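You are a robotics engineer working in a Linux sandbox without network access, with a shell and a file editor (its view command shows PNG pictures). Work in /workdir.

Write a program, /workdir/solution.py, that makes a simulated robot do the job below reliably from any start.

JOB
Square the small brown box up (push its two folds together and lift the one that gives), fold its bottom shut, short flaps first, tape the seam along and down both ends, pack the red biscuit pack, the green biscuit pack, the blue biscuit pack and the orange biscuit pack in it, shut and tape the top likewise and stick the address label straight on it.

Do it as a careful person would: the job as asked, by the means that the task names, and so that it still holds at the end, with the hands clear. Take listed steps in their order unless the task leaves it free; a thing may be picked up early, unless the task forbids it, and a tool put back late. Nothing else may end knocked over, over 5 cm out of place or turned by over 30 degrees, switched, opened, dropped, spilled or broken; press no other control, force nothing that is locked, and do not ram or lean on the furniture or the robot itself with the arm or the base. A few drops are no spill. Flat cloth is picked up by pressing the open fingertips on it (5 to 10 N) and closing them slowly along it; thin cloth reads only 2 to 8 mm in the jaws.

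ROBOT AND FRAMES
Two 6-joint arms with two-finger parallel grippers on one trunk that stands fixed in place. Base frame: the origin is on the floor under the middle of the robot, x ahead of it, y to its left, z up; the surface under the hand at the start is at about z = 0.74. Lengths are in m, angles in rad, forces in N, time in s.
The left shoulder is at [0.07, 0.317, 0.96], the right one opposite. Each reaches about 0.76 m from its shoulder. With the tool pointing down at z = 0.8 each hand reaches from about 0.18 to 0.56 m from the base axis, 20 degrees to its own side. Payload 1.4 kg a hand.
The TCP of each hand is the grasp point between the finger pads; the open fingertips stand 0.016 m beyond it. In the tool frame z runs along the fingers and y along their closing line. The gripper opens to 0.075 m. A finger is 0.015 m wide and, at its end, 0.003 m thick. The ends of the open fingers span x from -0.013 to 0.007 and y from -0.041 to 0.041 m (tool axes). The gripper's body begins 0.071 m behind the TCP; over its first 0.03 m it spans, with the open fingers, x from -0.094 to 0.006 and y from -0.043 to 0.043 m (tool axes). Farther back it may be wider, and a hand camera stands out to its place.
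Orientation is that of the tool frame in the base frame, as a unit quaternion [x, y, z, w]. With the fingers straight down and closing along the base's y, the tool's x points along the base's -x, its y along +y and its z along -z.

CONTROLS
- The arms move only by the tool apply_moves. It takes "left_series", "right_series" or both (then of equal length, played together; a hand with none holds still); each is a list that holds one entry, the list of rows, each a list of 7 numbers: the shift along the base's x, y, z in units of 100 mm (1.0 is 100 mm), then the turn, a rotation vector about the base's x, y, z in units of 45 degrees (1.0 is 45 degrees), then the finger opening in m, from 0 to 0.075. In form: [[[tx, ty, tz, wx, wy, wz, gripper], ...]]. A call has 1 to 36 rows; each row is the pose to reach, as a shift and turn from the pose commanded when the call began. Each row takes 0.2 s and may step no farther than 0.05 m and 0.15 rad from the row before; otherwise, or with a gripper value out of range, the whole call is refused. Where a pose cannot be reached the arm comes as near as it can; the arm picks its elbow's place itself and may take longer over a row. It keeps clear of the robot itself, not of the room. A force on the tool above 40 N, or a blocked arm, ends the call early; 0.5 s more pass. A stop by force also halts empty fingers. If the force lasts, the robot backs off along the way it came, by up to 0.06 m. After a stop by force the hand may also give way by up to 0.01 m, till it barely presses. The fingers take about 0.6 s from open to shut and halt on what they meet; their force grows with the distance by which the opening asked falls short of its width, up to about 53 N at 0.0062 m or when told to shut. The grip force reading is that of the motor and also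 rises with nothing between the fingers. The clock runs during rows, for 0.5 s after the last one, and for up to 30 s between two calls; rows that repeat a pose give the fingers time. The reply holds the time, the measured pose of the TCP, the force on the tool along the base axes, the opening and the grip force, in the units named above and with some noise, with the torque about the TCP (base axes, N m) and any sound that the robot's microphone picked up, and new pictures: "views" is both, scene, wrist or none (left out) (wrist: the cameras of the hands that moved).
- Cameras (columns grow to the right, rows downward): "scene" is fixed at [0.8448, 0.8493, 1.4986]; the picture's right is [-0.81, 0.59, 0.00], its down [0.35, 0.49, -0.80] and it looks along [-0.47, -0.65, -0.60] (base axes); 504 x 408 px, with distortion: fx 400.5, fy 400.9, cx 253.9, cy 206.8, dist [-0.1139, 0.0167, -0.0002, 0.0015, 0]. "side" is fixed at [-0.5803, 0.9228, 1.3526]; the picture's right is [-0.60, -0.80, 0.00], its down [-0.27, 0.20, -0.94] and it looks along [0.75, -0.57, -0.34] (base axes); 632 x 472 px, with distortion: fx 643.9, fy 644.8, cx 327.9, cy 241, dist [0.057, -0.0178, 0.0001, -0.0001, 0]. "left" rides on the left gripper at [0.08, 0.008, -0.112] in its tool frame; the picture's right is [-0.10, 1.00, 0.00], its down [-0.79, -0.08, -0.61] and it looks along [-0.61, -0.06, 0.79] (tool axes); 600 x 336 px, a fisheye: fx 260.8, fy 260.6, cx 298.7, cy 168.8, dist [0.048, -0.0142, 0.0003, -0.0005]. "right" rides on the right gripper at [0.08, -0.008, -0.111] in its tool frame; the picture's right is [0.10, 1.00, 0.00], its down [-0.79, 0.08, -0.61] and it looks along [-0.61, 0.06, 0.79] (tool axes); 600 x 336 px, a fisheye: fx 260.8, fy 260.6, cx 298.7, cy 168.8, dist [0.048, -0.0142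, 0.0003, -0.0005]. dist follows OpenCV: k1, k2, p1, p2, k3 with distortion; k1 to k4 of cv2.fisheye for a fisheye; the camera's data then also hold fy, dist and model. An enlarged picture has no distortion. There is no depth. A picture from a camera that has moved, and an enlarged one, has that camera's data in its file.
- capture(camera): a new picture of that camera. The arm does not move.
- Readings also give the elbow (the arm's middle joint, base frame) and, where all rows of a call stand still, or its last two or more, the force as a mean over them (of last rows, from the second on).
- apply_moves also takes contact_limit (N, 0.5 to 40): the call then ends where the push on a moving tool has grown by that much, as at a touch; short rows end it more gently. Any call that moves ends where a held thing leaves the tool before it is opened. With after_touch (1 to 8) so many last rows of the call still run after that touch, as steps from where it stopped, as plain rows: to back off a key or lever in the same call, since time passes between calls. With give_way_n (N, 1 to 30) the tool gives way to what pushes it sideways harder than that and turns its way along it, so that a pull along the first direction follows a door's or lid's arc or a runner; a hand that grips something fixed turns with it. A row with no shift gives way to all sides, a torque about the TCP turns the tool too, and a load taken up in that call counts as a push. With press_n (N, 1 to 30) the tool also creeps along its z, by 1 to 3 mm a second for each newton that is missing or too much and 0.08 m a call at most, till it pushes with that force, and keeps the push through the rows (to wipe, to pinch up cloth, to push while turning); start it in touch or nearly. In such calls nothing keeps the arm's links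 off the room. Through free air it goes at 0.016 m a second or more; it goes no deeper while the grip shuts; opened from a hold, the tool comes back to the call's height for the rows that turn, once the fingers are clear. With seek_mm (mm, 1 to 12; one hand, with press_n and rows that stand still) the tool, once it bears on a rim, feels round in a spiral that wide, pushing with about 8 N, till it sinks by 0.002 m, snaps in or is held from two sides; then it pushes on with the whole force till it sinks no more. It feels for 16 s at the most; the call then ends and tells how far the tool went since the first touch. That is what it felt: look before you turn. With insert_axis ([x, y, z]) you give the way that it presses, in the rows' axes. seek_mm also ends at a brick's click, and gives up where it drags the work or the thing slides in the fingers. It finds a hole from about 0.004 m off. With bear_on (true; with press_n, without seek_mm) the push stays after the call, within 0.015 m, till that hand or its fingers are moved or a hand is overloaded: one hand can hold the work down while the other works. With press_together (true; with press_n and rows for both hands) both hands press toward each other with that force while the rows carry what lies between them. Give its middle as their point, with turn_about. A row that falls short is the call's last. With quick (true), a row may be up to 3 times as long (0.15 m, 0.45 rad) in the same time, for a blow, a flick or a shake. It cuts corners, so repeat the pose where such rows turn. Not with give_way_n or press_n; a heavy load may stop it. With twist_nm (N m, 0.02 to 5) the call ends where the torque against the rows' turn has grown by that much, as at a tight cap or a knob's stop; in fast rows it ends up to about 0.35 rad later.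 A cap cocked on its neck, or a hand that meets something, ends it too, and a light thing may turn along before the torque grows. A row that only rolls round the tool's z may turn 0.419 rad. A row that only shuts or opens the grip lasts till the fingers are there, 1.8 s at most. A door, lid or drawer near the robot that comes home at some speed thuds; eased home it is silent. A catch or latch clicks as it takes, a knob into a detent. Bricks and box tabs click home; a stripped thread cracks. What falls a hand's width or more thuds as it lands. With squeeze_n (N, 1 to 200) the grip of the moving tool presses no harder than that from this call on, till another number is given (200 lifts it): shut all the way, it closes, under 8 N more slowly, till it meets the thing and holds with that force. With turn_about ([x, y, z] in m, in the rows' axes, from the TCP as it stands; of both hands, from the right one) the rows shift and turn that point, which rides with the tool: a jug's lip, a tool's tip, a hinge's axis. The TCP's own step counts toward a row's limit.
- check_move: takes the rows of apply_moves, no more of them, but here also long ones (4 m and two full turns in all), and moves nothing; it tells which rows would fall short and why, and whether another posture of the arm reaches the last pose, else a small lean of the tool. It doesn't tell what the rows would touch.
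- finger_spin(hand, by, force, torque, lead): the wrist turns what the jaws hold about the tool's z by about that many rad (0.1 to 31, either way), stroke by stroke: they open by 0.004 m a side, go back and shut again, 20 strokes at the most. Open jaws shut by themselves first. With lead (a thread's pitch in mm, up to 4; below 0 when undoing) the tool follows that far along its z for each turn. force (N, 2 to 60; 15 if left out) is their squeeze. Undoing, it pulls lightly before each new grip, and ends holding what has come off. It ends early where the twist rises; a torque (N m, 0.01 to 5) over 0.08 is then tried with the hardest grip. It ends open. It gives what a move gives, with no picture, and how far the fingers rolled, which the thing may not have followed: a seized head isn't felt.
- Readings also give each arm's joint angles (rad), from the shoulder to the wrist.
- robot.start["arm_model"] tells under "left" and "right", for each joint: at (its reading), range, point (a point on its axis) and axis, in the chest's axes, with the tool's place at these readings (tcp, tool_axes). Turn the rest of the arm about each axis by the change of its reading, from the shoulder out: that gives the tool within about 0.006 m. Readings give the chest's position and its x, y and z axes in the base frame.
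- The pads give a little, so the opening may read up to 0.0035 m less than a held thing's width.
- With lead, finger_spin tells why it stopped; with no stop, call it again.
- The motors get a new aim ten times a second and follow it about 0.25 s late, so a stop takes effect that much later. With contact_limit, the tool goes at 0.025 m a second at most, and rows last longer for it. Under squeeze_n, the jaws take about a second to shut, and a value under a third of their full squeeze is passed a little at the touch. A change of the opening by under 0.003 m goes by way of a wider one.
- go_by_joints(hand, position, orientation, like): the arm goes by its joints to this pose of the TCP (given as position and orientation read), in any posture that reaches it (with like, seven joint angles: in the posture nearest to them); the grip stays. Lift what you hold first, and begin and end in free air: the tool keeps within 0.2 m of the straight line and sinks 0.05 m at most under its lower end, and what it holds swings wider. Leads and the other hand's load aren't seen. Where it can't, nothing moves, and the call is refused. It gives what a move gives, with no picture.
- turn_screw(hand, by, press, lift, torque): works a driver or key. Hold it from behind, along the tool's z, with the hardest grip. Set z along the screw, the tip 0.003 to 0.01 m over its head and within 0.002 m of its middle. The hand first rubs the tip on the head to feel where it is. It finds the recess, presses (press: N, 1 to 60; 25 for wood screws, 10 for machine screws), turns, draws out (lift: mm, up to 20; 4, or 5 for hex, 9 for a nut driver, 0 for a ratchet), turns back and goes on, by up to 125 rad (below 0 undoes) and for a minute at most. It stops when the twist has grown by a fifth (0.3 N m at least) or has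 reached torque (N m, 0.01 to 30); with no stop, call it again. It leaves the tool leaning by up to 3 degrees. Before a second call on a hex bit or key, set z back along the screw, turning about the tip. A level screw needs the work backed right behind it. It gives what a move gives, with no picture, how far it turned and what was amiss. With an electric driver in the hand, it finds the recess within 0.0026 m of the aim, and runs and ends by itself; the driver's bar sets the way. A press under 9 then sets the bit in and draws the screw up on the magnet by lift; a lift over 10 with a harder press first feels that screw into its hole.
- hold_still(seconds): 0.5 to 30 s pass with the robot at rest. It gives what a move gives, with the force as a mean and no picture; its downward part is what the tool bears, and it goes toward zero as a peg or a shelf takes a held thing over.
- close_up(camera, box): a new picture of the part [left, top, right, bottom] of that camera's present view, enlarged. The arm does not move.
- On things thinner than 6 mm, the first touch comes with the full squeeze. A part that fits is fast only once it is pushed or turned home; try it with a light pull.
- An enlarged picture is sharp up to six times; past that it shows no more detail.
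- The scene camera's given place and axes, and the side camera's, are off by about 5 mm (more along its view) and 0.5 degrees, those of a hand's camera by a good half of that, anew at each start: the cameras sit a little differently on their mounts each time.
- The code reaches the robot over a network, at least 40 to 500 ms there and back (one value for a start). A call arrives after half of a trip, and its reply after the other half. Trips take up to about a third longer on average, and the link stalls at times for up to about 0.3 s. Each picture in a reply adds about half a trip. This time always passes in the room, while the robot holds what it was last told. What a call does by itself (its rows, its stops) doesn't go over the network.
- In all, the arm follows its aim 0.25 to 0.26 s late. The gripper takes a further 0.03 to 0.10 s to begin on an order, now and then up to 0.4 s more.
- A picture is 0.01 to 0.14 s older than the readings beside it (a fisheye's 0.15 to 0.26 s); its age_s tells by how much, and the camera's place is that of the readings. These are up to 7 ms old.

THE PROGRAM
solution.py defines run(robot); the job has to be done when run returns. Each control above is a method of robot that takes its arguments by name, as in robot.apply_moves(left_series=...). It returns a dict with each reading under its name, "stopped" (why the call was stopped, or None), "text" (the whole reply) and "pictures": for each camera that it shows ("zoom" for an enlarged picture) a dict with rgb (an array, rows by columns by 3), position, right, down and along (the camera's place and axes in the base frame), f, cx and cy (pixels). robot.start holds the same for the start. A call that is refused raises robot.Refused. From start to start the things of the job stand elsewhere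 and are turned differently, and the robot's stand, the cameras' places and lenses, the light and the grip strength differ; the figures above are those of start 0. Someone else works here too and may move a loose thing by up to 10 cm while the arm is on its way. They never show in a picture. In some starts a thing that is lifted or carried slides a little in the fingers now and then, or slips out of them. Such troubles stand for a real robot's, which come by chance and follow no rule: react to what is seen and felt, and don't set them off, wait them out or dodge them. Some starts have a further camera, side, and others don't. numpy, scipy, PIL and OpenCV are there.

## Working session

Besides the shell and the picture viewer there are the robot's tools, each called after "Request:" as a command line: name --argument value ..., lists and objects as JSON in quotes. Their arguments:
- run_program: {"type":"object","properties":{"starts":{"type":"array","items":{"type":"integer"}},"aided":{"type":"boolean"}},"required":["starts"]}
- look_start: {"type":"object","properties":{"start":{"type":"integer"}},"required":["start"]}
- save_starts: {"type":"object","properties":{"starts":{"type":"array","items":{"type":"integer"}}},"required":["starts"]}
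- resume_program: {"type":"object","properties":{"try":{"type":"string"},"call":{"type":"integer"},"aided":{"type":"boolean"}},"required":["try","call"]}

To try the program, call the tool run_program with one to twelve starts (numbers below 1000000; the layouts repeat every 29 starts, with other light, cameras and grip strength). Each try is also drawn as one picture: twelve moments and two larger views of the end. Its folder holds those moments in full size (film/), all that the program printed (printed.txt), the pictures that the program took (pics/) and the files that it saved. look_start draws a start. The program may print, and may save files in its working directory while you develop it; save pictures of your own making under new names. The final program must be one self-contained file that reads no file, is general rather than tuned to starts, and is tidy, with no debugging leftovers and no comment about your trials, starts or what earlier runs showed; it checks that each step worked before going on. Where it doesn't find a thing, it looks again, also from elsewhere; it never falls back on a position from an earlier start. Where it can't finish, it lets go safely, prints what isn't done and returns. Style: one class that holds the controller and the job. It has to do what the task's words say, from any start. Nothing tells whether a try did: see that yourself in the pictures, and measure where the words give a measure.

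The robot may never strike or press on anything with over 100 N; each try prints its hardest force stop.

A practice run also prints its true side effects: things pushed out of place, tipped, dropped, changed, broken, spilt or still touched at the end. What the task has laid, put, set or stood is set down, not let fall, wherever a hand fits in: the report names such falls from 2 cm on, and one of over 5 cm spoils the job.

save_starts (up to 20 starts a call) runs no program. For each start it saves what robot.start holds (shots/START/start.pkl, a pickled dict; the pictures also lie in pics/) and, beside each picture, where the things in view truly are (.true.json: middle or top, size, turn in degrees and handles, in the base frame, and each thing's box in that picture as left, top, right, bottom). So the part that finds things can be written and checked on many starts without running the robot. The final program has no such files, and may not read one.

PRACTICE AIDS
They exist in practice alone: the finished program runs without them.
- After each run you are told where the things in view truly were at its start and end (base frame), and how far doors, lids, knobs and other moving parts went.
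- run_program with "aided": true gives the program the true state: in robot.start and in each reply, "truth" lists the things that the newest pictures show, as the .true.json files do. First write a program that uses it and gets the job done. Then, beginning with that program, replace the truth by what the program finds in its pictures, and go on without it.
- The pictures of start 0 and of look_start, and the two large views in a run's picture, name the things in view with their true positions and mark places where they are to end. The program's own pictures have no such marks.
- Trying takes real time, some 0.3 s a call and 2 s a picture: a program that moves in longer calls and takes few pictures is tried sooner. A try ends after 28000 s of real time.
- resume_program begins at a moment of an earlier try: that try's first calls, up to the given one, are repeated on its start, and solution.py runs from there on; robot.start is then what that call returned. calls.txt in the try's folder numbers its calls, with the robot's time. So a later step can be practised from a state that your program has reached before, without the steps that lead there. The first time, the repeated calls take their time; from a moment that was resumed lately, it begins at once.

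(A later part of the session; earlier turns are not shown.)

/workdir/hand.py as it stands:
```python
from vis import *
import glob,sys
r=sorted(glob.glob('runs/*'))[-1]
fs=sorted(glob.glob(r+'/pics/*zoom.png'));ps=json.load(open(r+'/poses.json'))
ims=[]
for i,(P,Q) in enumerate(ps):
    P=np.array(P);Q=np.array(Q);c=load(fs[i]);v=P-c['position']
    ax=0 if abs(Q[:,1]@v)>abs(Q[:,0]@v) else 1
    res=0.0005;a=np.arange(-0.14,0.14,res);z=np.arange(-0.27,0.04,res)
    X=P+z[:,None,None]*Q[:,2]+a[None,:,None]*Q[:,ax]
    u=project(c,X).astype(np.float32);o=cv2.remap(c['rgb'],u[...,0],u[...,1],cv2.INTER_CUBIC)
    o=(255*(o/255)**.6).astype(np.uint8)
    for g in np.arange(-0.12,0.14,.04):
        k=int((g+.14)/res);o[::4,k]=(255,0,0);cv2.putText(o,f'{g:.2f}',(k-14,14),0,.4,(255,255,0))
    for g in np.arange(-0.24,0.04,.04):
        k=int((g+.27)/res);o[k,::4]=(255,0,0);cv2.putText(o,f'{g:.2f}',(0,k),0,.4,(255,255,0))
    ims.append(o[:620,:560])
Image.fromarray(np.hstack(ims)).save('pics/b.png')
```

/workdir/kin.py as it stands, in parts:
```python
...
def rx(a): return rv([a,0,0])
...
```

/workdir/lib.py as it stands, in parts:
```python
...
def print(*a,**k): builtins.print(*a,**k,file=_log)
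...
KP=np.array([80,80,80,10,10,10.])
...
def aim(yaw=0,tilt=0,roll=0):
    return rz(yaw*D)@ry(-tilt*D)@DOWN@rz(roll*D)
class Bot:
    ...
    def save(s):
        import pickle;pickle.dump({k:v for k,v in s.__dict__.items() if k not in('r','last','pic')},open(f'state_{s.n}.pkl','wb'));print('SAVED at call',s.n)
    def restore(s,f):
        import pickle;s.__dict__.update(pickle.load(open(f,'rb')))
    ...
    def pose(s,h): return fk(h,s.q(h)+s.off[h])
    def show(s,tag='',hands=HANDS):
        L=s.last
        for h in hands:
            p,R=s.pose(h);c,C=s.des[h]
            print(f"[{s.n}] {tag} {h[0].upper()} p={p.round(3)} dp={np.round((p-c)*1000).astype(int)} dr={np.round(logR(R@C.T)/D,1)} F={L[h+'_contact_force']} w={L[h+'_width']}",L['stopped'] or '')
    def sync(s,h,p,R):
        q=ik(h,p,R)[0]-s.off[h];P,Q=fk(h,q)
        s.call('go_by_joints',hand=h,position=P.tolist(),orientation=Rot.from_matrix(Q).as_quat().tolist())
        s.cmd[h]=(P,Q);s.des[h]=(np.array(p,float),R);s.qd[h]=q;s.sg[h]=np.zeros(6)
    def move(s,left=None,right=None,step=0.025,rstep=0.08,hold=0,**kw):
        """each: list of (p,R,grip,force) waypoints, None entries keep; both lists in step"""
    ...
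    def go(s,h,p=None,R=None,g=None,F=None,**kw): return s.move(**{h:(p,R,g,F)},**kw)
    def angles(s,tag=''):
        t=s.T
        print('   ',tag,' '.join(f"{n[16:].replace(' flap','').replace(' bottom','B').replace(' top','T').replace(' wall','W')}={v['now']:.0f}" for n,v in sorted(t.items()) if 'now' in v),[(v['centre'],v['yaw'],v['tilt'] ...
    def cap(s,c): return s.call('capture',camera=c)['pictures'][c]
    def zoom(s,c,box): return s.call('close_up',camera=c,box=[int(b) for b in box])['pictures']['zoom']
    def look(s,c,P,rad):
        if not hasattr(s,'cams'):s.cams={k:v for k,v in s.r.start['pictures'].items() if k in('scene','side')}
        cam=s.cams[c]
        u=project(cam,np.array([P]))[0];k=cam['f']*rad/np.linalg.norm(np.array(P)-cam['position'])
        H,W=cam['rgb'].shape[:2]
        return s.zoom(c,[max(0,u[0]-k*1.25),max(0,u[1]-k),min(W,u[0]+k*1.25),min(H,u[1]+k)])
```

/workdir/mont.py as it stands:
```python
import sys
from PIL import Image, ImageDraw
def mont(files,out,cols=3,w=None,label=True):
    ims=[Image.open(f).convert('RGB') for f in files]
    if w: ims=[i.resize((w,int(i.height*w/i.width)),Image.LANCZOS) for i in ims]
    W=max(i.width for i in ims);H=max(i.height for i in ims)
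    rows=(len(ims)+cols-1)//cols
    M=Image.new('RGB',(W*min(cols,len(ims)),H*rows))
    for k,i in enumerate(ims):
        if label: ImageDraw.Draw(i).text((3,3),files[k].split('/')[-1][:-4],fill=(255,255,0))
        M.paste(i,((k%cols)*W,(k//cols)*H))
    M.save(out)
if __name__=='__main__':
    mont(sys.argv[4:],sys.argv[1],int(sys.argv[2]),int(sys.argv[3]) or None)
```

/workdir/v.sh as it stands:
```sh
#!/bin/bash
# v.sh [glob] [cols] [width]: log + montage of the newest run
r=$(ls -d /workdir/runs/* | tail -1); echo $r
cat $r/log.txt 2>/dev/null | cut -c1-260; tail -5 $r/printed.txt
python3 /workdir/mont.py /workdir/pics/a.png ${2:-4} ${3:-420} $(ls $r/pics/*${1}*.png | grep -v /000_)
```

```bash
cd /workdir; ./v.sh zoom 4 400 | grep -v " L p=" ; python3 hand.py; r=$(ls -d runs/*|tail -1); python3 mont.py pics/a.png 4 400 $(ls $r/pics/*zoom.png | tail -8)
```

```text
/workdir/runs/009_start1
[9] a R p=[ 0.442 -0.229  0.849] dp=[-2 -1 -1] dr=[-0.7  0.9 -0.9] F=[-7.8, 2.7, -0.9] w=0.075 
[10] down R p=[ 0.443 -0.228  0.778] dp=[-1  0 21] dr=[ 0.1  0.2 -0.1] F=[-4.0, 1.8, 16.3] w=0.075 
SAVED at call 10
[12] touch R p=[ 0.454 -0.215  0.776] dp=[10 -3 19] dr=[-1.8 -2.3 -0.3] F=[3.0, -1.8, 8.0] w=0.075 
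[13] squeeze R p=[ 0.455 -0.211  0.776] dp=[11  1 19] dr=[-1.5 -2.6 -0.1] F=[2.9, -6.2, 8.6] w=0.075 
     backB=0 backT=0 backW=178 frontB=0 leftB=0 leftT=0 leftW=2 rightB=-0 [([0.444, 0.055, 0.742], -90.0, 0)]
[15] 10 R p=[ 0.45  -0.196  0.789] dp=[ 6 17 11] dr=[ 2.7 -1.5  1.2] F=[-0.6, -0.9, -0.1] w=0.075 
     backB=0 backT=0 backW=178 frontB=0 leftB=0 leftT=0 leftW=2 rightB=-0 [([0.444, 0.055, 0.742], -90.0, 0)]
[17] 20 R p=[ 0.442 -0.188  0.81 ] dp=[-2 17  6] dr=[4.1 0.5 0.8] F=[1.0, -1.0, -2.0] w=0.075 
     backB=0 backT=0 backW=178 frontB=0 leftB=0 leftT=0 leftW=2 rightB=-0 [([0.444, 0.055, 0.742], -90.0, 0)]
[19] 35 R p=[ 0.44  -0.173  0.842] dp=[-4 14  4] dr=[3.7 0.8 0.9] F=[-0.8, -0.5, -2.9] w=0.075 
     backB=0 backT=0 backW=178 frontB=0 leftB=0 leftT=0 leftW=2 rightB=-0 [([0.444, 0.055, 0.742], -90.0, 0)]
[21] 50 R p=[ 0.44  -0.152  0.868] dp=[-4  8  1] dr=[1.7 0.7 0.7] F=[-0.6, -0.5, -4.4] w=0.075 
     backB=0 backT=0 backW=178 frontB=0 frontT=0 leftB=0 leftT=0 leftW=2 rightB=-0 [([0.444, 0.055, 0.742], -90.0, 0)]
[23] 70 R p=[ 0.446 -0.104  0.895] dp=[2 9 2] dr=[ 1.5 -0.7  1. ] F=[0.1, -0.1, -3.9] w=0.075 
     backB=0 backT=0 backW=178 frontB=0 frontT=0 leftB=0 leftT=0 leftW=2 rightB=-0 [([0.444, 0.055, 0.742], -90.0, 0)]
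[25] 90 R p=[ 0.445 -0.051  0.907] dp=[1 9 5] dr=[ 1.7 -0.8  0.9] F=[-7.7, -4.0, -0.9] w=0.075 
     backB=0 backT=0 backW=178 frontB=0 frontT=0 leftB=0 leftT=0 leftW=2 rightB=-0 [([0.444, 0.055, 0.742], -90.0, 0)]
    released backB=0 backT=0 backW=178 frontB=0 frontT=0 leftB=0 leftT=0 leftW=2 rightB=-0 [([0.444, 0.055, 0.742], -90.0, 0)]
```

View /workdir/pics/b.png

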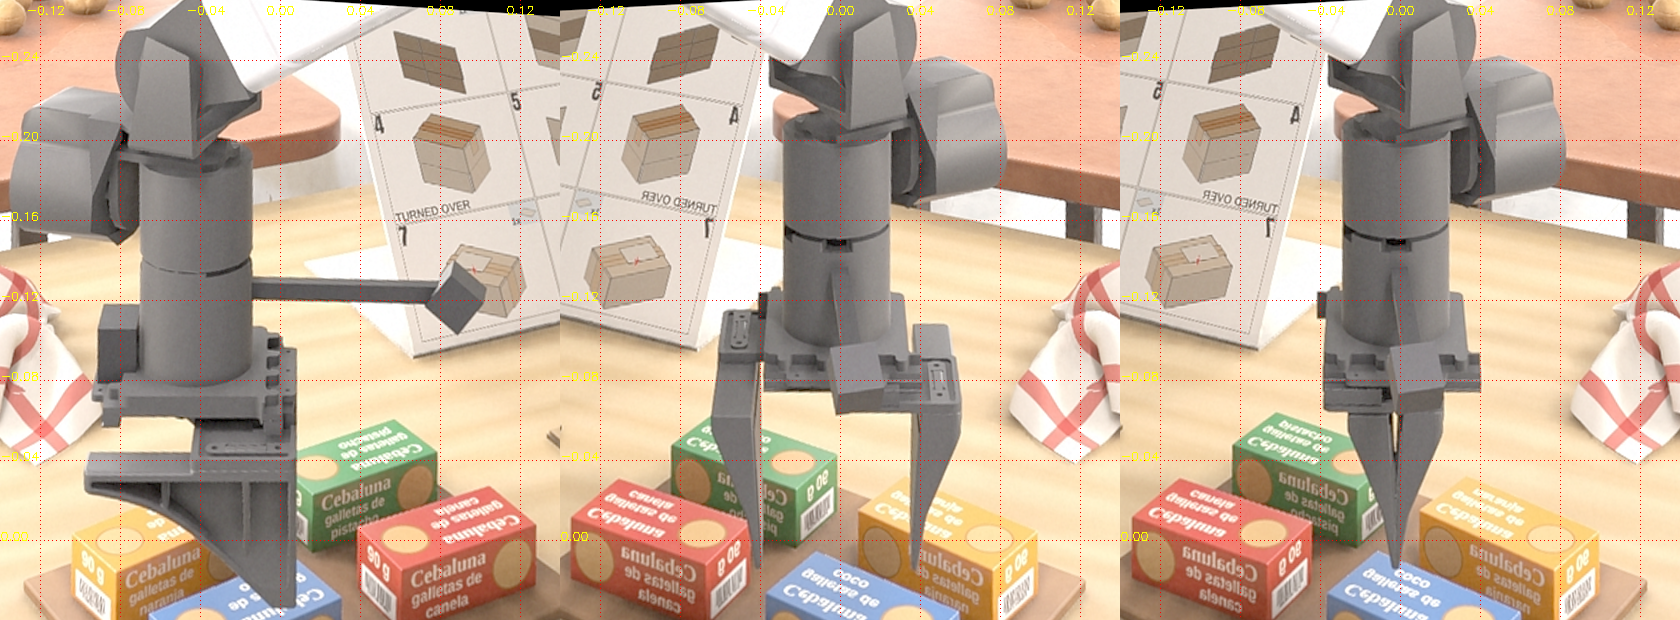

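View /workdir/pics/a.png

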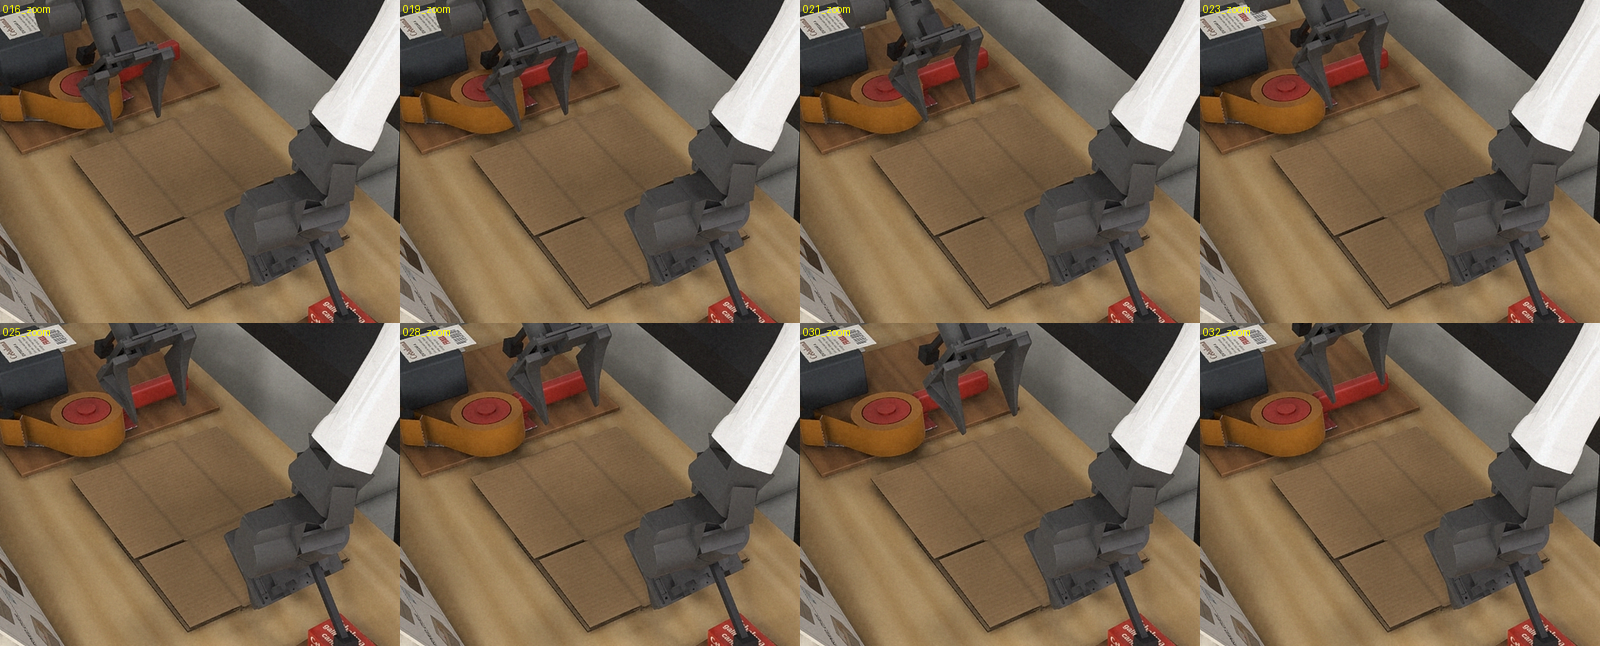

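```bash
cd /workdir
cat > solution.py <<'E'
import sys,os
sys.path.insert(0,'/workdir')
from lib import *
def run(robot):
    b=Bot(robot,1)
    b.sync('right',[0.3,-0.3,0.95],aim(0,10));b.sync('left',[0.3,0.3,0.95],aim(0,10))
    x=0.444
    RL=rx(-35*D)@aim(0,0);RR=rx(35*D)@aim(0,0)
    b.move(left=([x,0.19,0.85],RL,0),right=([x,-0.228,0.85],RR,0));b.show('a')
    b.move(left=([x,0.185,0.755],RL),right=([x,-0.228,0.756],RR),step=0.012);b.show('down');b.save()
    b.look('scene',[x,-0.02,0.8],0.22)
    b.move(left=([x,0.18,0.755],RL,None,[0,-1,-2]),right=([x,-0.214,0.756],RR,None,[0,2,0]),step=0.01);b.show('touch')
    b.move(left=(None,None,None,[0,-5,-2]),right=(None,None,None,[0,7,0]),hold=2);b.show('squeeze');b.look('scene',[x,-0.02,0.8],0.22);b.angles()
    for a,F in ((10,6),(20,5),(35,4),(50,3),(70,2),(90,2)):
        p=np.array([x,-0.055-0.155*np.cos(a*D)-0.005,0.752+0.15*np.sin(a*D)])
        b.go('right',p,RR,F=[0,F,0],step=0.01);b.show(str(a));b.look('scene',[x,-0.02,0.8],0.22);b.angles()
    b.go('right',b.des['right'][0]+[0,-0.1,0.0],F=[0,0,0],step=0.01);b.look('scene',[x,-0.02,0.8],0.22);b.angles('released')
E
```

```text
(no output)
```

Request:
run_program --starts '[1]' --aided true

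```text
start 1: the program ran to its end; ended at 23 s after 22 calls; force stops 0; side effects: order carton is still touched; order carton left is still touched; picture: runs/010_start1/film.png
truly, at the start (base frame, m): small brown box middle [0.444, 0.055, 0.742], turned -90.0 degrees; red biscuit pack middle [0.437, 0.325, 0.767], turned 93.0 degrees; small brown box inside top [0.402, 0.055, 0.818], turned -90.0 degrees; green biscuit pack middle [0.532, 0.337, 0.767], turned 96.0 degrees; blue biscuit pack middle [0.418, 0.467, 0.767], turned 99.0 degrees; orange biscuit pack middle [0.513, 0.48, 0.767], turned 102.0 degrees; address label middle [0.5, -0.485, 0.823], turned -90.0 degrees; small brown box back bottom flap middle [0.358, -0.095, 0.751], turned to 0.0 degrees (shut 90.0, open 0.0); small brown box right bottom flap middle [0.362, -0.13, 0.744], turned to -0.0 degrees (shut 90.0, open 0.0); small brown box front bottom flap middle [0.358, 0.055, 0.742], turned to 0.0 degrees (shut 90.0, open 0.0); small brown box left bottom flap middle [0.362, 0.09, 0.748], turned to 0.0 degrees (shut 90.0, open 0.0); small brown box back wall middle [0.445, -0.095, 0.751], turned to 178.0 degrees (shut 90.0, open 0.0); small brown box left wall middle [0.444, 0.09, 0.748], turned to 2.0 degrees (shut 90.0, open 0.0); small brown box back top flap middle [0.531, -0.095, 0.751], turned to 0.0 degrees (shut 90.0, open 0.0); small brown box front top flap middle [0.531, 0.055, 0.742], turned to 0.0 degrees (shut 90.0, open 0.0); small brown box left top flap middle [0.527, 0.09, 0.748], turned to 0.0 degrees (shut 90.0, open 0.0)
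truly, at the end (base frame, m): small brown box middle [0.444, 0.041, 0.742], turned -90.0 degrees; red biscuit pack middle [0.437, 0.325, 0.767], turned 93.0 degrees; small brown box inside top [0.402, 0.041, 0.818], turned -90.0 degrees; green biscuit pack middle [0.532, 0.337, 0.767], turned 96.0 degrees; blue biscuit pack middle [0.418, 0.467, 0.767], turned 99.0 degrees; orange biscuit pack middle [0.513, 0.48, 0.767], turned 102.0 degrees; address label middle [0.5, -0.485, 0.823], turned -90.0 degrees; small brown box left wall middle [0.444, 0.076, 0.748], turned to 2.0 degrees (shut 90.0, open 0.0); small brown box left bottom flap middle [0.361, 0.076, 0.748], turned to 0.0 degrees (shut 90.0, open 0.0); small brown box left top flap middle [0.526, 0.076, 0.748], turned to 0.0 degrees (shut 90.0, open 0.0); small brown box front bottom flap middle [0.358, 0.041, 0.742], turned to 0.0 degrees (shut 90.0, open 0.0); small brown box front top flap middle [0.53, 0.041, 0.742], turned to 0.0 degrees (shut 90.0, open 0.0); small brown box back wall middle [0.444, -0.109, 0.751], turned to 178.0 degrees (shut 90.0, open 0.0); small brown box right bottom flap middle [0.362, -0.144, 0.744], turned to -0.0 degrees (shut 90.0, open 0.0); small brown box back top flap middle [0.531, -0.109, 0.751], turned to 0.0 degrees (shut 90.0, open 0.0); small brown box back bottom flap middle [0.358, -0.109, 0.751], turned to 0.0 degrees (shut 90.0, open 0.0)
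truly, parts that move: small brown box back bottom flap turns from 90 (shut) to 0 (open) degrees: 0 at the start, 0 to 0 on the way, 0 at the end; small brown box right bottom flap turns from 90 (shut) to 0 (open) degrees: -0 at the start, -0 to -0 on the way, -0 at the end; small brown box front bottom flap turns from 90 (shut) to 0 (open) degrees: 0 at the start, 0 to 0 on the way, 0 at the end; small brown box left bottom flap turns from 90 (shut) to 0 (open) degrees: 0 at the start, 0 to 0 on the way, 0 at the end; small brown box back wall turns from 90 (shut) to 0 (open) degrees: 178 at the start, 178 to 178 on the way, 178 at the end; small brown box left wall turns from 90 (shut) to 0 (open) degrees: 2 at the start, 2 to 2 on the way, 2 at the end; small brown box back top flap turns from 90 (shut) to 0 (open) degrees: 0 at the start, 0 to 0 on the way, 0 at the end; small brown box front top flap turns from 90 (shut) to 0 (open) degrees: 0 at the start, 0 to 0 on the way, 0 at the end
```

```bash
cd /workdir; ./v.sh zoom 5 340
```

```text
/workdir/runs/010_start1
[3] a L p=[0.443 0.192 0.849] dp=[-1  2 -1] dr=[1.1 0.2 0.5] F=[-7.2, 0.6, 0.2] w=0.0 
[3] a R p=[ 0.443 -0.231  0.849] dp=[-1 -3 -1] dr=[-1.1 -0.2  0.4] F=[-6.1, 1.8, -0.3] w=0.0 
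[4] down L p=[0.442 0.185 0.755] dp=[-2  0  0] dr=[-0.1  0.5  0.4] F=[0.8, 1.0, 3.3] w=0.0 
[4] down R p=[ 0.443 -0.225  0.764] dp=[-1  3  8] dr=[ 1.4 -0.4  0.4] F=[1.0, 0.1, 6.0] w=0.0 
SAVED at call 4
[6] touch L p=[0.443 0.183 0.755] dp=[-1  3  0] dr=[-0.1  0.6  0.8] F=[1.7, 3.7, 5.7] w=0.0 
[6] touch R p=[ 0.446 -0.207  0.763] dp=[2 7 7] dr=[ 1.7 -0.7  0. ] F=[4.0, -1.8, 1.5] w=0.0 
[7] squeeze L p=[0.44  0.164 0.757] dp=[ -4 -16   2] dr=[-2.2  0.  -0.8] F=[-0.1, 0.4, 2.9] w=0.0 
[7] squeeze R p=[ 0.443 -0.187  0.77 ] dp=[-1 27 14] dr=[ 5.5 -0.2  0.6] F=[3.1, -0.9, -0.1] w=0.0 
     backB=0 backT=0 backW=178 frontB=0 leftB=0 leftT=0 leftW=2 rightB=-0 [([0.444, 0.042, 0.742], -90.0, 0)]
[9] 10 L p=[0.44  0.164 0.757] dp=[ -4 -16   2] dr=[-2.2  0.1 -0.7] F=[-1.3, 0.3, 2.0] w=0.0 
[9] 10 R p=[ 0.436 -0.187  0.786] dp=[-8 26  8] dr=[5.5 2.6 0.1] F=[-1.1, -0.2, -3.5] w=0.0 
     backB=0 backT=0 backW=178 frontB=0 leftB=0 leftT=0 leftW=2 rightB=-0 [([0.444, 0.042, 0.742], -90.0, 0)]
[11] 20 L p=[0.44  0.164 0.756] dp=[ -4 -16   1] dr=[-2.3  0.1 -0.7] F=[-0.3, -0.2, 1.6] w=0.0 
[11] 20 R p=[ 0.439 -0.183  0.811] dp=[-5 22  8] dr=[5.5 2.  0.2] F=[-0.1, -0.3, -3.1] w=0.0 
     backB=0 backT=0 backW=178 frontB=0 leftB=0 leftT=0 leftW=2 rightB=-0 [([0.444, 0.042, 0.742], -90.0, 0)]
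[13] 35 L p=[0.44  0.164 0.756] dp=[ -4 -16   1] dr=[-2.3  0.1 -0.7] F=[-1.1, 1.3, 2.7] w=0.0 
[13] 35 R p=[ 0.439 -0.168  0.844] dp=[-5 19  6] dr=[4.7 1.6 0.1] F=[-0.2, -0.2, -3.0] w=0.0 
     backB=0 backT=0 backW=178 frontB=0 frontT=0 leftB=0 leftT=0 leftW=2 rightB=-0 [([0.444, 0.042, 0.742], -90.0, 0)]
[15] 50 L p=[0.44  0.164 0.756] dp=[ -4 -16   1] dr=[-2.4  0.1 -0.7] F=[-1.1, 0.6, 2.4] w=0.0 
[15] 50 R p=[ 0.44  -0.147  0.87 ] dp=[-4 13  3] dr=[2.5 1.3 0.3] F=[-0.7, -0.1, -3.3] w=0.0 
     backB=0 backT=0 backW=178 frontB=0 frontT=0 leftB=0 leftT=0 leftW=2 rightB=-0 [([0.444, 0.041, 0.742], -90.0, 0)]
[17] 70 L p=[0.44  0.164 0.756] dp=[ -4 -16   1] dr=[-2.4  0.1 -0.7] F=[-1.0, 0.9, 1.8] w=0.0 
[17] 70 R p=[ 0.441 -0.106  0.893] dp=[-3  7  0] dr=[1.3 1.3 0.3] F=[-0.7, -0.5, -4.4] w=0.0 
     backB=0 backT=0 backW=178 frontB=0 frontT=0 leftB=0 leftT=0 leftW=2 rightB=-0 [([0.444, 0.041, 0.742], -90.0, 0)]
[19] 90 L p=[0.44  0.164 0.756] dp=[ -4 -16   1] dr=[-2.5  0.3 -0.7] F=[-1.1, 1.4, 3.2] w=0.0 
[19] 90 R p=[ 0.444 -0.051  0.906] dp=[0 9 4] dr=[ 1.5 -0.8  0.3] F=[-9.9, -3.4, -0.2] w=0.0 
     backB=0 backT=0 backW=178 frontB=0 frontT=0 leftB=0 leftT=0 leftW=2 rightB=-0 [([0.444, 0.041, 0.742], -90.0, 0)]
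    released backB=0 backT=0 backW=178 frontB=0 frontT=0 leftB=0 leftT=0 leftW=2 rightB=-0 [([0.444, 0.041, 0.742], -90.0, 0)]
```

View /workdir/pics/a.png

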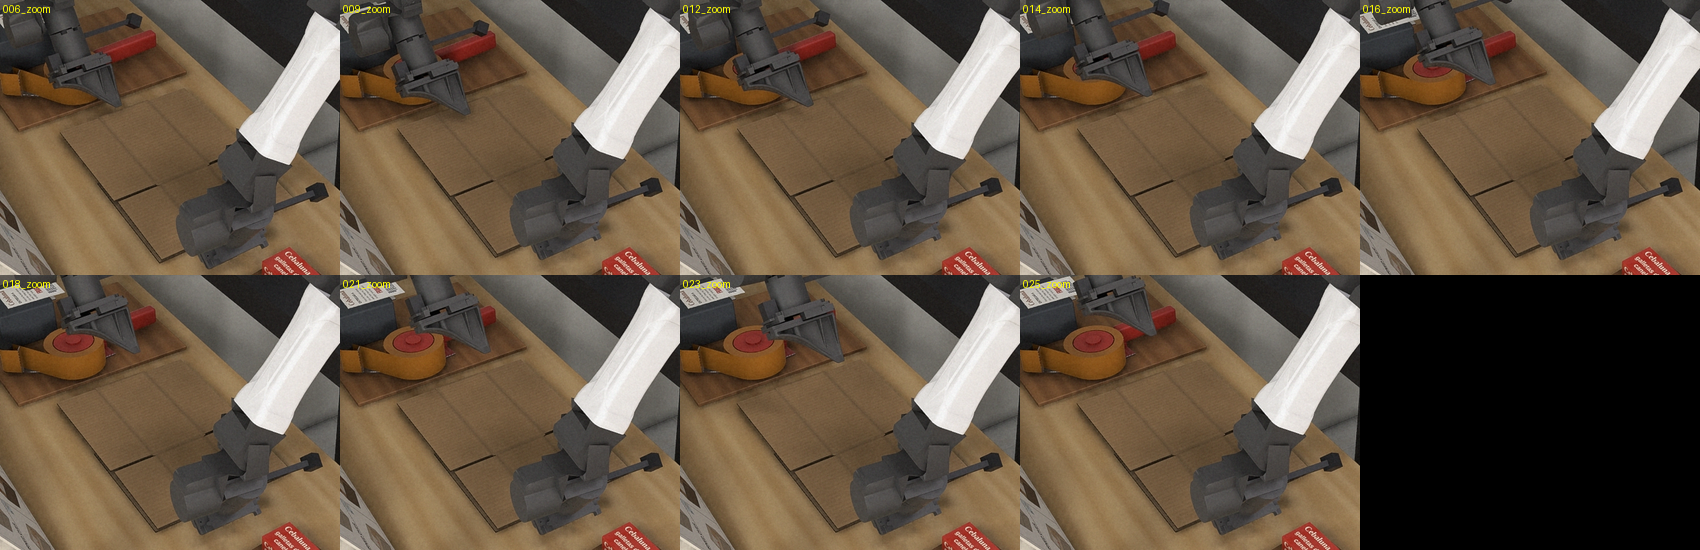

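```bash
cd /workdir; cat > solution.py <<'E'
import sys,os
sys.path.insert(0,'/workdir')
from lib import *
def run(robot):
    b=Bot(robot,1)
    b.sync('right',[0.3,-0.3,0.95],aim(0,10));b.sync('left',[0.3,0.3,0.95],aim(0,10))
    b.move(left=[([0.444,0.05,0.82],aim(-20,0)),([0.444,0.05,0.77],)]);b.go('left',F=[0,0,-6]);b.show('press',['left'])
    b.go('left',[0.404,0.085,0.77],step=0.008);b.show('drag',['left']);b.go('left',[0.404,0.085,0.85],F=[0,0,0]);b.cap('scene');b.angles()
    c=np.array(b.T['small brown box right wall' if 'small brown box right wall' in b.T else 'small brown box left wall']['centre'])
    x=c[0];y0=b.T['small brown box left wall']['centre'][1]+0.075
    RL=rx(-22*D)@aim(0,0);RR=rx(25*D)@aim(0,0)
    yl=y0+0.022;yr=y0-0.37-0.025
    b.move(left=([x,yl,0.85],RL,0),right=([x,yr,0.85],RR,0))
    b.move(left=([x,yl,0.745],RL),right=([x,yr,0.745],RR),step=0.012);b.show('down');b.save()
    zl=b.pose('left')[0][2];zr=b.pose('right')[0][2]
    b.look('scene',[x,0.02,0.8],0.22)
    b.move(left=([x,yl-0.008,zl],RL,None,[0,-1,-2]),right=([x,yr+0.018,zr],RR,None,[0,1,-1]),step=0.006);b.show('touch')
    b.move(left=(None,None,None,[0,-5,-2]),right=(None,None,None,[0,7,-1]),hold=2);b.show('squeeze');b.look('scene',[x,0.02,0.8],0.22);b.angles()
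    yp=b.pose('right')[0][1]+0.155
    for a,F in ((10,6),(20,5),(35,4),(50,3),(70,2),(90,2)):
        p=np.array([x,yp-0.155*np.cos(a*D),zr-0.004+0.15*np.sin(a*D)])
        b.go('right',p,RR,F=[0,F,0],step=0.01);b.show(str(a),['right']);b.look('scene',[x,0.02,0.8],0.22);b.angles()
    b.go('right',b.des['right'][0]+[0,-0.1,0.0],F=[0,0,0],step=0.01);b.look('scene',[x,0.02,0.8],0.22);b.angles('released')
E
```

```text
(no output)
```

Request:
run_program --starts '[1]' --aided true

```text
start 1: the program ran to its end; ended at 32 s after 27 calls; force stops 0; side effects: order carton right is still touched; order carton left is still touched; picture: runs/011_start1/film.png
truly, at the start (base frame, m): small brown box middle [0.444, 0.055, 0.742], turned -90.0 degrees; red biscuit pack middle [0.437, 0.325, 0.767], turned 93.0 degrees; small brown box inside top [0.402, 0.055, 0.818], turned -90.0 degrees; green biscuit pack middle [0.532, 0.337, 0.767], turned 96.0 degrees; blue biscuit pack middle [0.418, 0.467, 0.767], turned 99.0 degrees; orange biscuit pack middle [0.513, 0.48, 0.767], turned 102.0 degrees; address label middle [0.5, -0.485, 0.823], turned -90.0 degrees; small brown box back bottom flap middle [0.358, -0.095, 0.751], turned to 0.0 degrees (shut 90.0, open 0.0); small brown box right bottom flap middle [0.362, -0.13, 0.744], turned to -0.0 degrees (shut 90.0, open 0.0); small brown box front bottom flap middle [0.358, 0.055, 0.742], turned to 0.0 degrees (shut 90.0, open 0.0); small brown box left bottom flap middle [0.362, 0.09, 0.748], turned to 0.0 degrees (shut 90.0, open 0.0); small brown box back wall middle [0.445, -0.095, 0.751], turned to 178.0 degrees (shut 90.0, open 0.0); small brown box left wall middle [0.444, 0.09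, 0.748], turned to 2.0 degrees (shut 90.0, open 0.0); small brown box back top flap middle [0.531, -0.095, 0.751], turned to 0.0 degrees (shut 90.0, open 0.0); small brown box front top flap middle [0.531, 0.055, 0.742], turned to 0.0 degrees (shut 90.0, open 0.0); small brown box left top flap middle [0.527, 0.09, 0.748], turned to 0.0 degrees (shut 90.0, open 0.0)
truly, at the end (base frame, m): small brown box middle [0.422, 0.092, 0.783], turned -92.0 degrees; red biscuit pack middle [0.437, 0.325, 0.767], turned 93.0 degrees; small brown box inside top [0.38, 0.122, 0.854], turned -92.0 degrees; green biscuit pack middle [0.532, 0.337, 0.767], turned 96.0 degrees; blue biscuit pack middle [0.418, 0.467, 0.767], turned 99.0 degrees; orange biscuit pack middle [0.513, 0.48, 0.767], turned 102.0 degrees; address label middle [0.5, -0.485, 0.823], turned -90.0 degrees; small brown box left wall middle [0.423, 0.127, 0.776], turned to 2.0 degrees (shut 90.0, open 0.0); small brown box right wall middle [0.414, -0.079, 0.853], turned to 2.0 degrees (shut 90.0, open 0.0); small brown box left bottom flap middle [0.341, 0.13, 0.775], turned to 0.0 degrees (shut 90.0, open 0.0); small brown box left top flap middle [0.505, 0.124, 0.777], turned to 0.0 degrees (shut 90.0, open 0.0); small brown box back wall middle [0.416, -0.044, 0.846], turned to 178.0 degrees (shut 90.0, open 0.0); small brown box right bottom flap middle [0.332, -0.076, 0.852], turned to -0.0 degrees (shut 90.0, open 0.0); small brown box front bottom flap middle [0.335, 0.095, 0.782], turned to 0.1 degrees (shut 90.0, open 0.0); small brown box back top flap middle [0.502, -0.047, 0.848], turned to 0.0 degrees (shut 90.0, open 0.0); small brown box front top flap middle [0.508, 0.089, 0.784], turned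 to 0.1 degrees (shut 90.0, open 0.0)
truly, parts that move: small brown box back bottom flap turns from 90 (shut) to 0 (open) degrees: 0 at the start, 0 to 0 on the way, 0 at the end; small brown box right bottom flap turns from 90 (shut) to 0 (open) degrees: -0 at the start, -0 to -0 on the way, -0 at the end; small brown box front bottom flap turns from 90 (shut) to 0 (open) degrees: 0 at the start, 0 to 0.1 on the way, 0.1 at the end; small brown box left bottom flap turns from 90 (shut) to 0 (open) degrees: 0 at the start, 0 to 0 on the way, 0 at the end; small brown box back wall turns from 90 (shut) to 0 (open) degrees: 178 at the start, 178 to 178 on the way, 178 at the end; small brown box left wall turns from 90 (shut) to 0 (open) degrees: 2 at the start, 2 to 2 on the way, 2 at the end; small brown box back top flap turns from 90 (shut) to 0 (open) degrees: 0 at the start, 0 to 0 on the way, 0 at the end; small brown box front top flap turns from 90 (shut) to 0 (open) degrees: 0 at the start, 0 to 0.1 on the way, 0.1 at the end
```

```bash
cd /workdir; ./v.sh zoom 5 340
```

```text
/workdir/runs/011_start1
[4] press L p=[0.439 0.05  0.768] dp=[-5  0 -2] dr=[-0.3  1.3 -0.8] F=[5.5, -1.3, 10.3] w=0.0747 
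[5] drag L p=[0.418 0.071 0.769] dp=[ 14 -14  -1] dr=[-3.3 -3.4 -0.5] F=[5.6, -5.2, 3.6] w=0.075 
     backB=0 backT=0 backW=178 frontB=0 frontT=0 leftB=0 leftT=0 leftW=2 rightB=-0 [([0.425, 0.071, 0.742], -89.0, 0)]
[9] down L p=[0.422 0.204 0.755] dp=[-2  0 10] dr=[-1.   0.2 -0.2] F=[-1.5, 0.9, 8.9] w=0.0 
[9] down R p=[ 0.425 -0.21   0.751] dp=[1 3 6] dr=[ 0.5 -0.3 -0.3] F=[-0.3, -0.7, 6.3] w=0.0 
SAVED at call 9
[11] touch L p=[0.42  0.199 0.757] dp=[-4  3  2] dr=[-0.1  1.   0.5] F=[-2.2, 3.7, 0.1] w=0.0 
[11] touch R p=[ 0.426 -0.195  0.752] dp=[2 0 0] dr=[ 0.6 -0.4 -0.2] F=[3.0, -2.1, 0.0] w=0.0 
[12] squeeze L p=[0.42  0.197 0.757] dp=[-4  1  2] dr=[-0.2  1.1  0.4] F=[-2.4, 7.1, -0.1] w=0.0 
[12] squeeze R p=[ 0.425 -0.192  0.752] dp=[1 3 1] dr=[ 0.7 -0.7 -0.3] F=[7.0, -7.4, -1.0] w=0.0 
     backT=0 backW=178 frontB=0 frontT=0 leftB=0 leftT=0 leftW=2 rightB=-0 [([0.425, 0.08, 0.742], -90.0, 0)]
[14] 10 R p=[ 0.422 -0.191  0.771] dp=[-2 -2 -2] dr=[ 0.5  1.  -0.3] F=[-1.2, -6.8, -3.5] w=0.0 
     backT=0 backW=178 frontB=0 frontT=0 leftB=0 leftT=0 leftW=2 rightB=-0 [([0.423, 0.081, 0.748], -90.0, 3)]
[16] 20 R p=[ 0.423 -0.188  0.797] dp=[-1 -6 -2] dr=[-0.7  0.8 -0.3] F=[1.1, -6.7, -2.8] w=0.0 
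     backT=0 backW=178 frontB=0 frontT=0 leftB=0 leftT=0 leftW=2 rightB=-0 [([0.423, 0.081, 0.755], -90.0, 7)]
[18] 35 R p=[ 0.424 -0.182  0.83 ] dp=[  0 -18  -3] dr=[-3.2  0.3 -0.7] F=[-0.8, -9.4, -2.5] w=0.0 
     backB=0 backT=0 backW=178 frontB=0 frontT=0 leftB=0 leftT=0 leftW=2 rightB=-0 [([0.423, 0.083, 0.765], -90.0, 12)]
[20] 50 R p=[ 0.424 -0.172  0.857] dp=[  0 -35  -5] dr=[-6.7  0.3 -1.1] F=[-0.5, -12.5, -0.5] w=0.0 
     backB=0 backT=0 backW=178 frontB=0 frontT=0 leftB=0 leftT=0 leftW=2 rightB=-0 [([0.423, 0.085, 0.773], -90.0, 16)]
[22] 70 R p=[ 0.425 -0.157  0.881] dp=[  1 -67  -7] dr=[-13.1   0.2  -1.8] F=[-4.5, -18.9, 3.4] w=0.0 
     backB=0 backT=0 backW=178 frontB=0 frontT=0 leftB=0 leftT=0 leftW=2 rightB=-0 [([0.424, 0.09, 0.78], -90.0, 20)]
[24] 90 R p=[ 0.427 -0.136  0.896] dp=[  3 -99  -1] dr=[-19.4  -0.1  -2.5] F=[-6.0, -25.1, 7.7] w=0.0 
     backB=0 backT=0 backW=178 frontB=0 frontT=0 leftB=0 leftT=0 leftW=2 rightB=-0 [([0.424, 0.101, 0.785], -90.0, 23)]
    released backB=0 backT=0 backW=178 frontB=0 frontT=0 leftB=0 leftT=0 leftW=2 rightB=-0 [([0.422, 0.092, 0.783], -92.0, 22)]
```

View /workdir/pics/a.png

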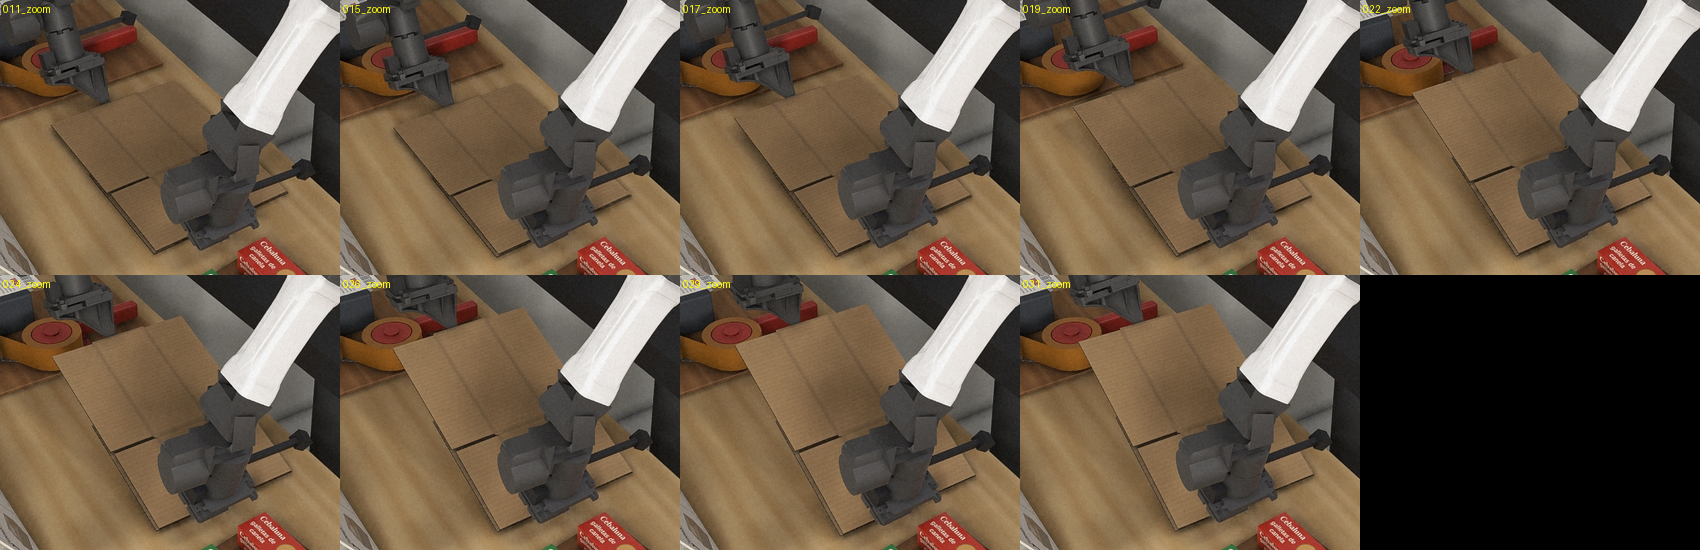

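```bash
cd /workdir; sed -i "s/={v\['now'\]:.0f}/={v['now']:g}/" lib.py; cat > solution.py <<'E'
import sys,os
sys.path.insert(0,'/workdir')
from lib import *
def run(robot):
    b=Bot(robot,1);b.restore('/workdir/runs/011_start1/state_9.pkl')
    x=0.425
    for tl,tr in ((-22,10),(-22,-3),(-35,25),(-35,5)):
        b.move(left=(b.des['left'][0]+[0,0.005,0.03],None,None,[0,0,0]),right=(b.des['right'][0]+[0,-0.01,0.03],None,None,[0,0,0]))
        b.cap('scene');y0=b.T['small brown box left wall']['centre'][1]+0.075;x=b.T['small brown box left wall']['centre'][0]
        RL=rx(tl*D)@aim(0,0);RR=rx(tr*D)@aim(0,0)
        yl=y0+0.012-0.016*np.sin(tl*D);yr=y0-0.37-0.018-0.016*np.sin(tr*D)
        b.move(left=[([x,yl,0.78],RL),([x,yl,0.747],RL)],right=[([x,yr,0.78],RR),([x,yr,0.747],RR)],step=0.012)
        zl=b.pose('left')[0][2];zr=b.pose('right')[0][2];print('tilts',tl,tr,zl,zr)
        b.move(left=([x,yl,zl],RL,None,[0,0,-5]),right=([x,yr+0.02,zr],RR,None,[0,1,-1]),step=0.006)
        for F in (8,16,24):
            b.move(left=(None,None,None,[0,-F+2,-6]),right=(None,None,None,[0,F,-1]),hold=2);b.show(f'F{F}');b.cap('scene');print('   ',{n[16:]:v['now'] for n,v in b.T.items() if 'wall' in n})
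        b.cap('right');b.zoom('right',[240,90,360,190])
        b.go('right',b.des['right'][0]+[0,0,0.02],step=0.005);b.cap('scene');b.angles('lift')
        b.go('right',b.des['right'][0]-[0,0,0.02],step=0.005)
        b.move(left=(None,None,None,[0,0,0]),right=(None,None,None,[0,0,0]))
E
```

```text
(no output)
```

Request:
resume_program --try "011_start1" --call 9 --aided true

```text
start 1: the program ran to its end; ended at 82 s after 64 calls; force stops 0; side effects: pack board was pushed out of place; order carton left is still touched; picture: runs/012_start1/film.png
truly, at the start (base frame, m): small brown box middle [0.444, 0.055, 0.742], turned -90.0 degrees; red biscuit pack middle [0.437, 0.325, 0.767], turned 93.0 degrees; small brown box inside top [0.402, 0.055, 0.818], turned -90.0 degrees; green biscuit pack middle [0.532, 0.337, 0.767], turned 96.0 degrees; blue biscuit pack middle [0.418, 0.467, 0.767], turned 99.0 degrees; orange biscuit pack middle [0.513, 0.48, 0.767], turned 102.0 degrees; address label middle [0.5, -0.485, 0.823], turned -90.0 degrees; small brown box back bottom flap middle [0.358, -0.095, 0.751], turned to 0.0 degrees (shut 90.0, open 0.0); small brown box right bottom flap middle [0.362, -0.13, 0.744], turned to -0.0 degrees (shut 90.0, open 0.0); small brown box front bottom flap middle [0.358, 0.055, 0.742], turned to 0.0 degrees (shut 90.0, open 0.0); small brown box left bottom flap middle [0.362, 0.09, 0.748], turned to 0.0 degrees (shut 90.0, open 0.0); small brown box back wall middle [0.445, -0.095, 0.751], turned to 178.0 degrees (shut 90.0, open 0.0); small brown box left wall middle [0.444, 0.09, 0.748], turned to 2.0 degrees (shut 90.0, open 0.0); small brown box back top flap middle [0.531,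 -0.095, 0.751], turned to 0.0 degrees (shut 90.0, open 0.0); small brown box front top flap middle [0.531, 0.055, 0.742], turned to 0.0 degrees (shut 90.0, open 0.0); small brown box left top flap middle [0.527, 0.09, 0.748], turned to 0.0 degrees (shut 90.0, open 0.0)
truly, at the end (base frame, m): small brown box middle [0.422, 0.256, 0.742], turned -85.0 degrees; red biscuit pack middle [0.451, 0.486, 0.767], turned 89.0 degrees; small brown box inside top [0.38, 0.253, 0.818], turned -85.0 degrees; green biscuit pack middle [0.537, 0.44, 0.767], turned 91.0 degrees; blue biscuit pack middle [0.435, 0.585, 0.767], turned 94.0 degrees; orange biscuit pack middle [0.53, 0.584, 0.767], turned 97.0 degrees; address label middle [0.5, -0.485, 0.823], turned -90.0 degrees; small brown box left wall middle [0.419, 0.291, 0.748], turned to 2.0 degrees (shut 90.0, open 0.0); small brown box left top flap middle [0.501, 0.298, 0.748], turned to 0.1 degrees (shut 90.0, open 0.0); small brown box left bottom flap middle [0.337, 0.284, 0.748], turned to 0.0 degrees (shut 90.0, open 0.0); small brown box front top flap middle [0.508, 0.264, 0.742], turned to 0.2 degrees (shut 90.0, open 0.0); small brown box front bottom flap middle [0.336, 0.249, 0.742], turned to 0.2 degrees (shut 90.0, open 0.0); small brown box right wall middle [0.438, 0.072, 0.744], turned to 2.0 degrees (shut 90.0, open 0.0); small brown box right bottom flap middle [0.356, 0.065, 0.744], turned to -0.0 degrees (shut 90.0, open 0.0); small brown box right top flap middle [0.52, 0.079, 0.744], turned to -0.0 degrees (shut 90.0, open 0.0); small brown box back wall middle [0.435, 0.107, 0.751], turned to 178.0 degrees (shut 90.0, open 0.0)
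truly, parts that move: small brown box back bottom flap turns from 90 (shut) to 0 (open) degrees: 0 at the start, 0 to 0 on the way, 0 at the end; small brown box right bottom flap turns from 90 (shut) to 0 (open) degrees: -0 at the start, -0 to -0 on the way, -0 at the end; small brown box front bottom flap turns from 90 (shut) to 0 (open) degrees: 0 at the start, 0 to 0.2 on the way, 0.2 at the end; small brown box left bottom flap turns from 90 (shut) to 0 (open) degrees: 0 at the start, 0 to 0 on the way, 0 at the end; small brown box back wall turns from 90 (shut) to 0 (open) degrees: 178 at the start, 173.1 to 178 on the way, 178 at the end; small brown box left wall turns from 90 (shut) to 0 (open) degrees: 2 at the start, 2 to 6.9 on the way, 2 at the end; small brown box back top flap turns from 90 (shut) to 0 (open) degrees: 0 at the start, 0 to 0 on the way, 0 at the end; small brown box front top flap turns from 90 (shut) to 0 (open) degrees: 0 at the start, 0 to 0.2 on the way, 0.2 at the end
```

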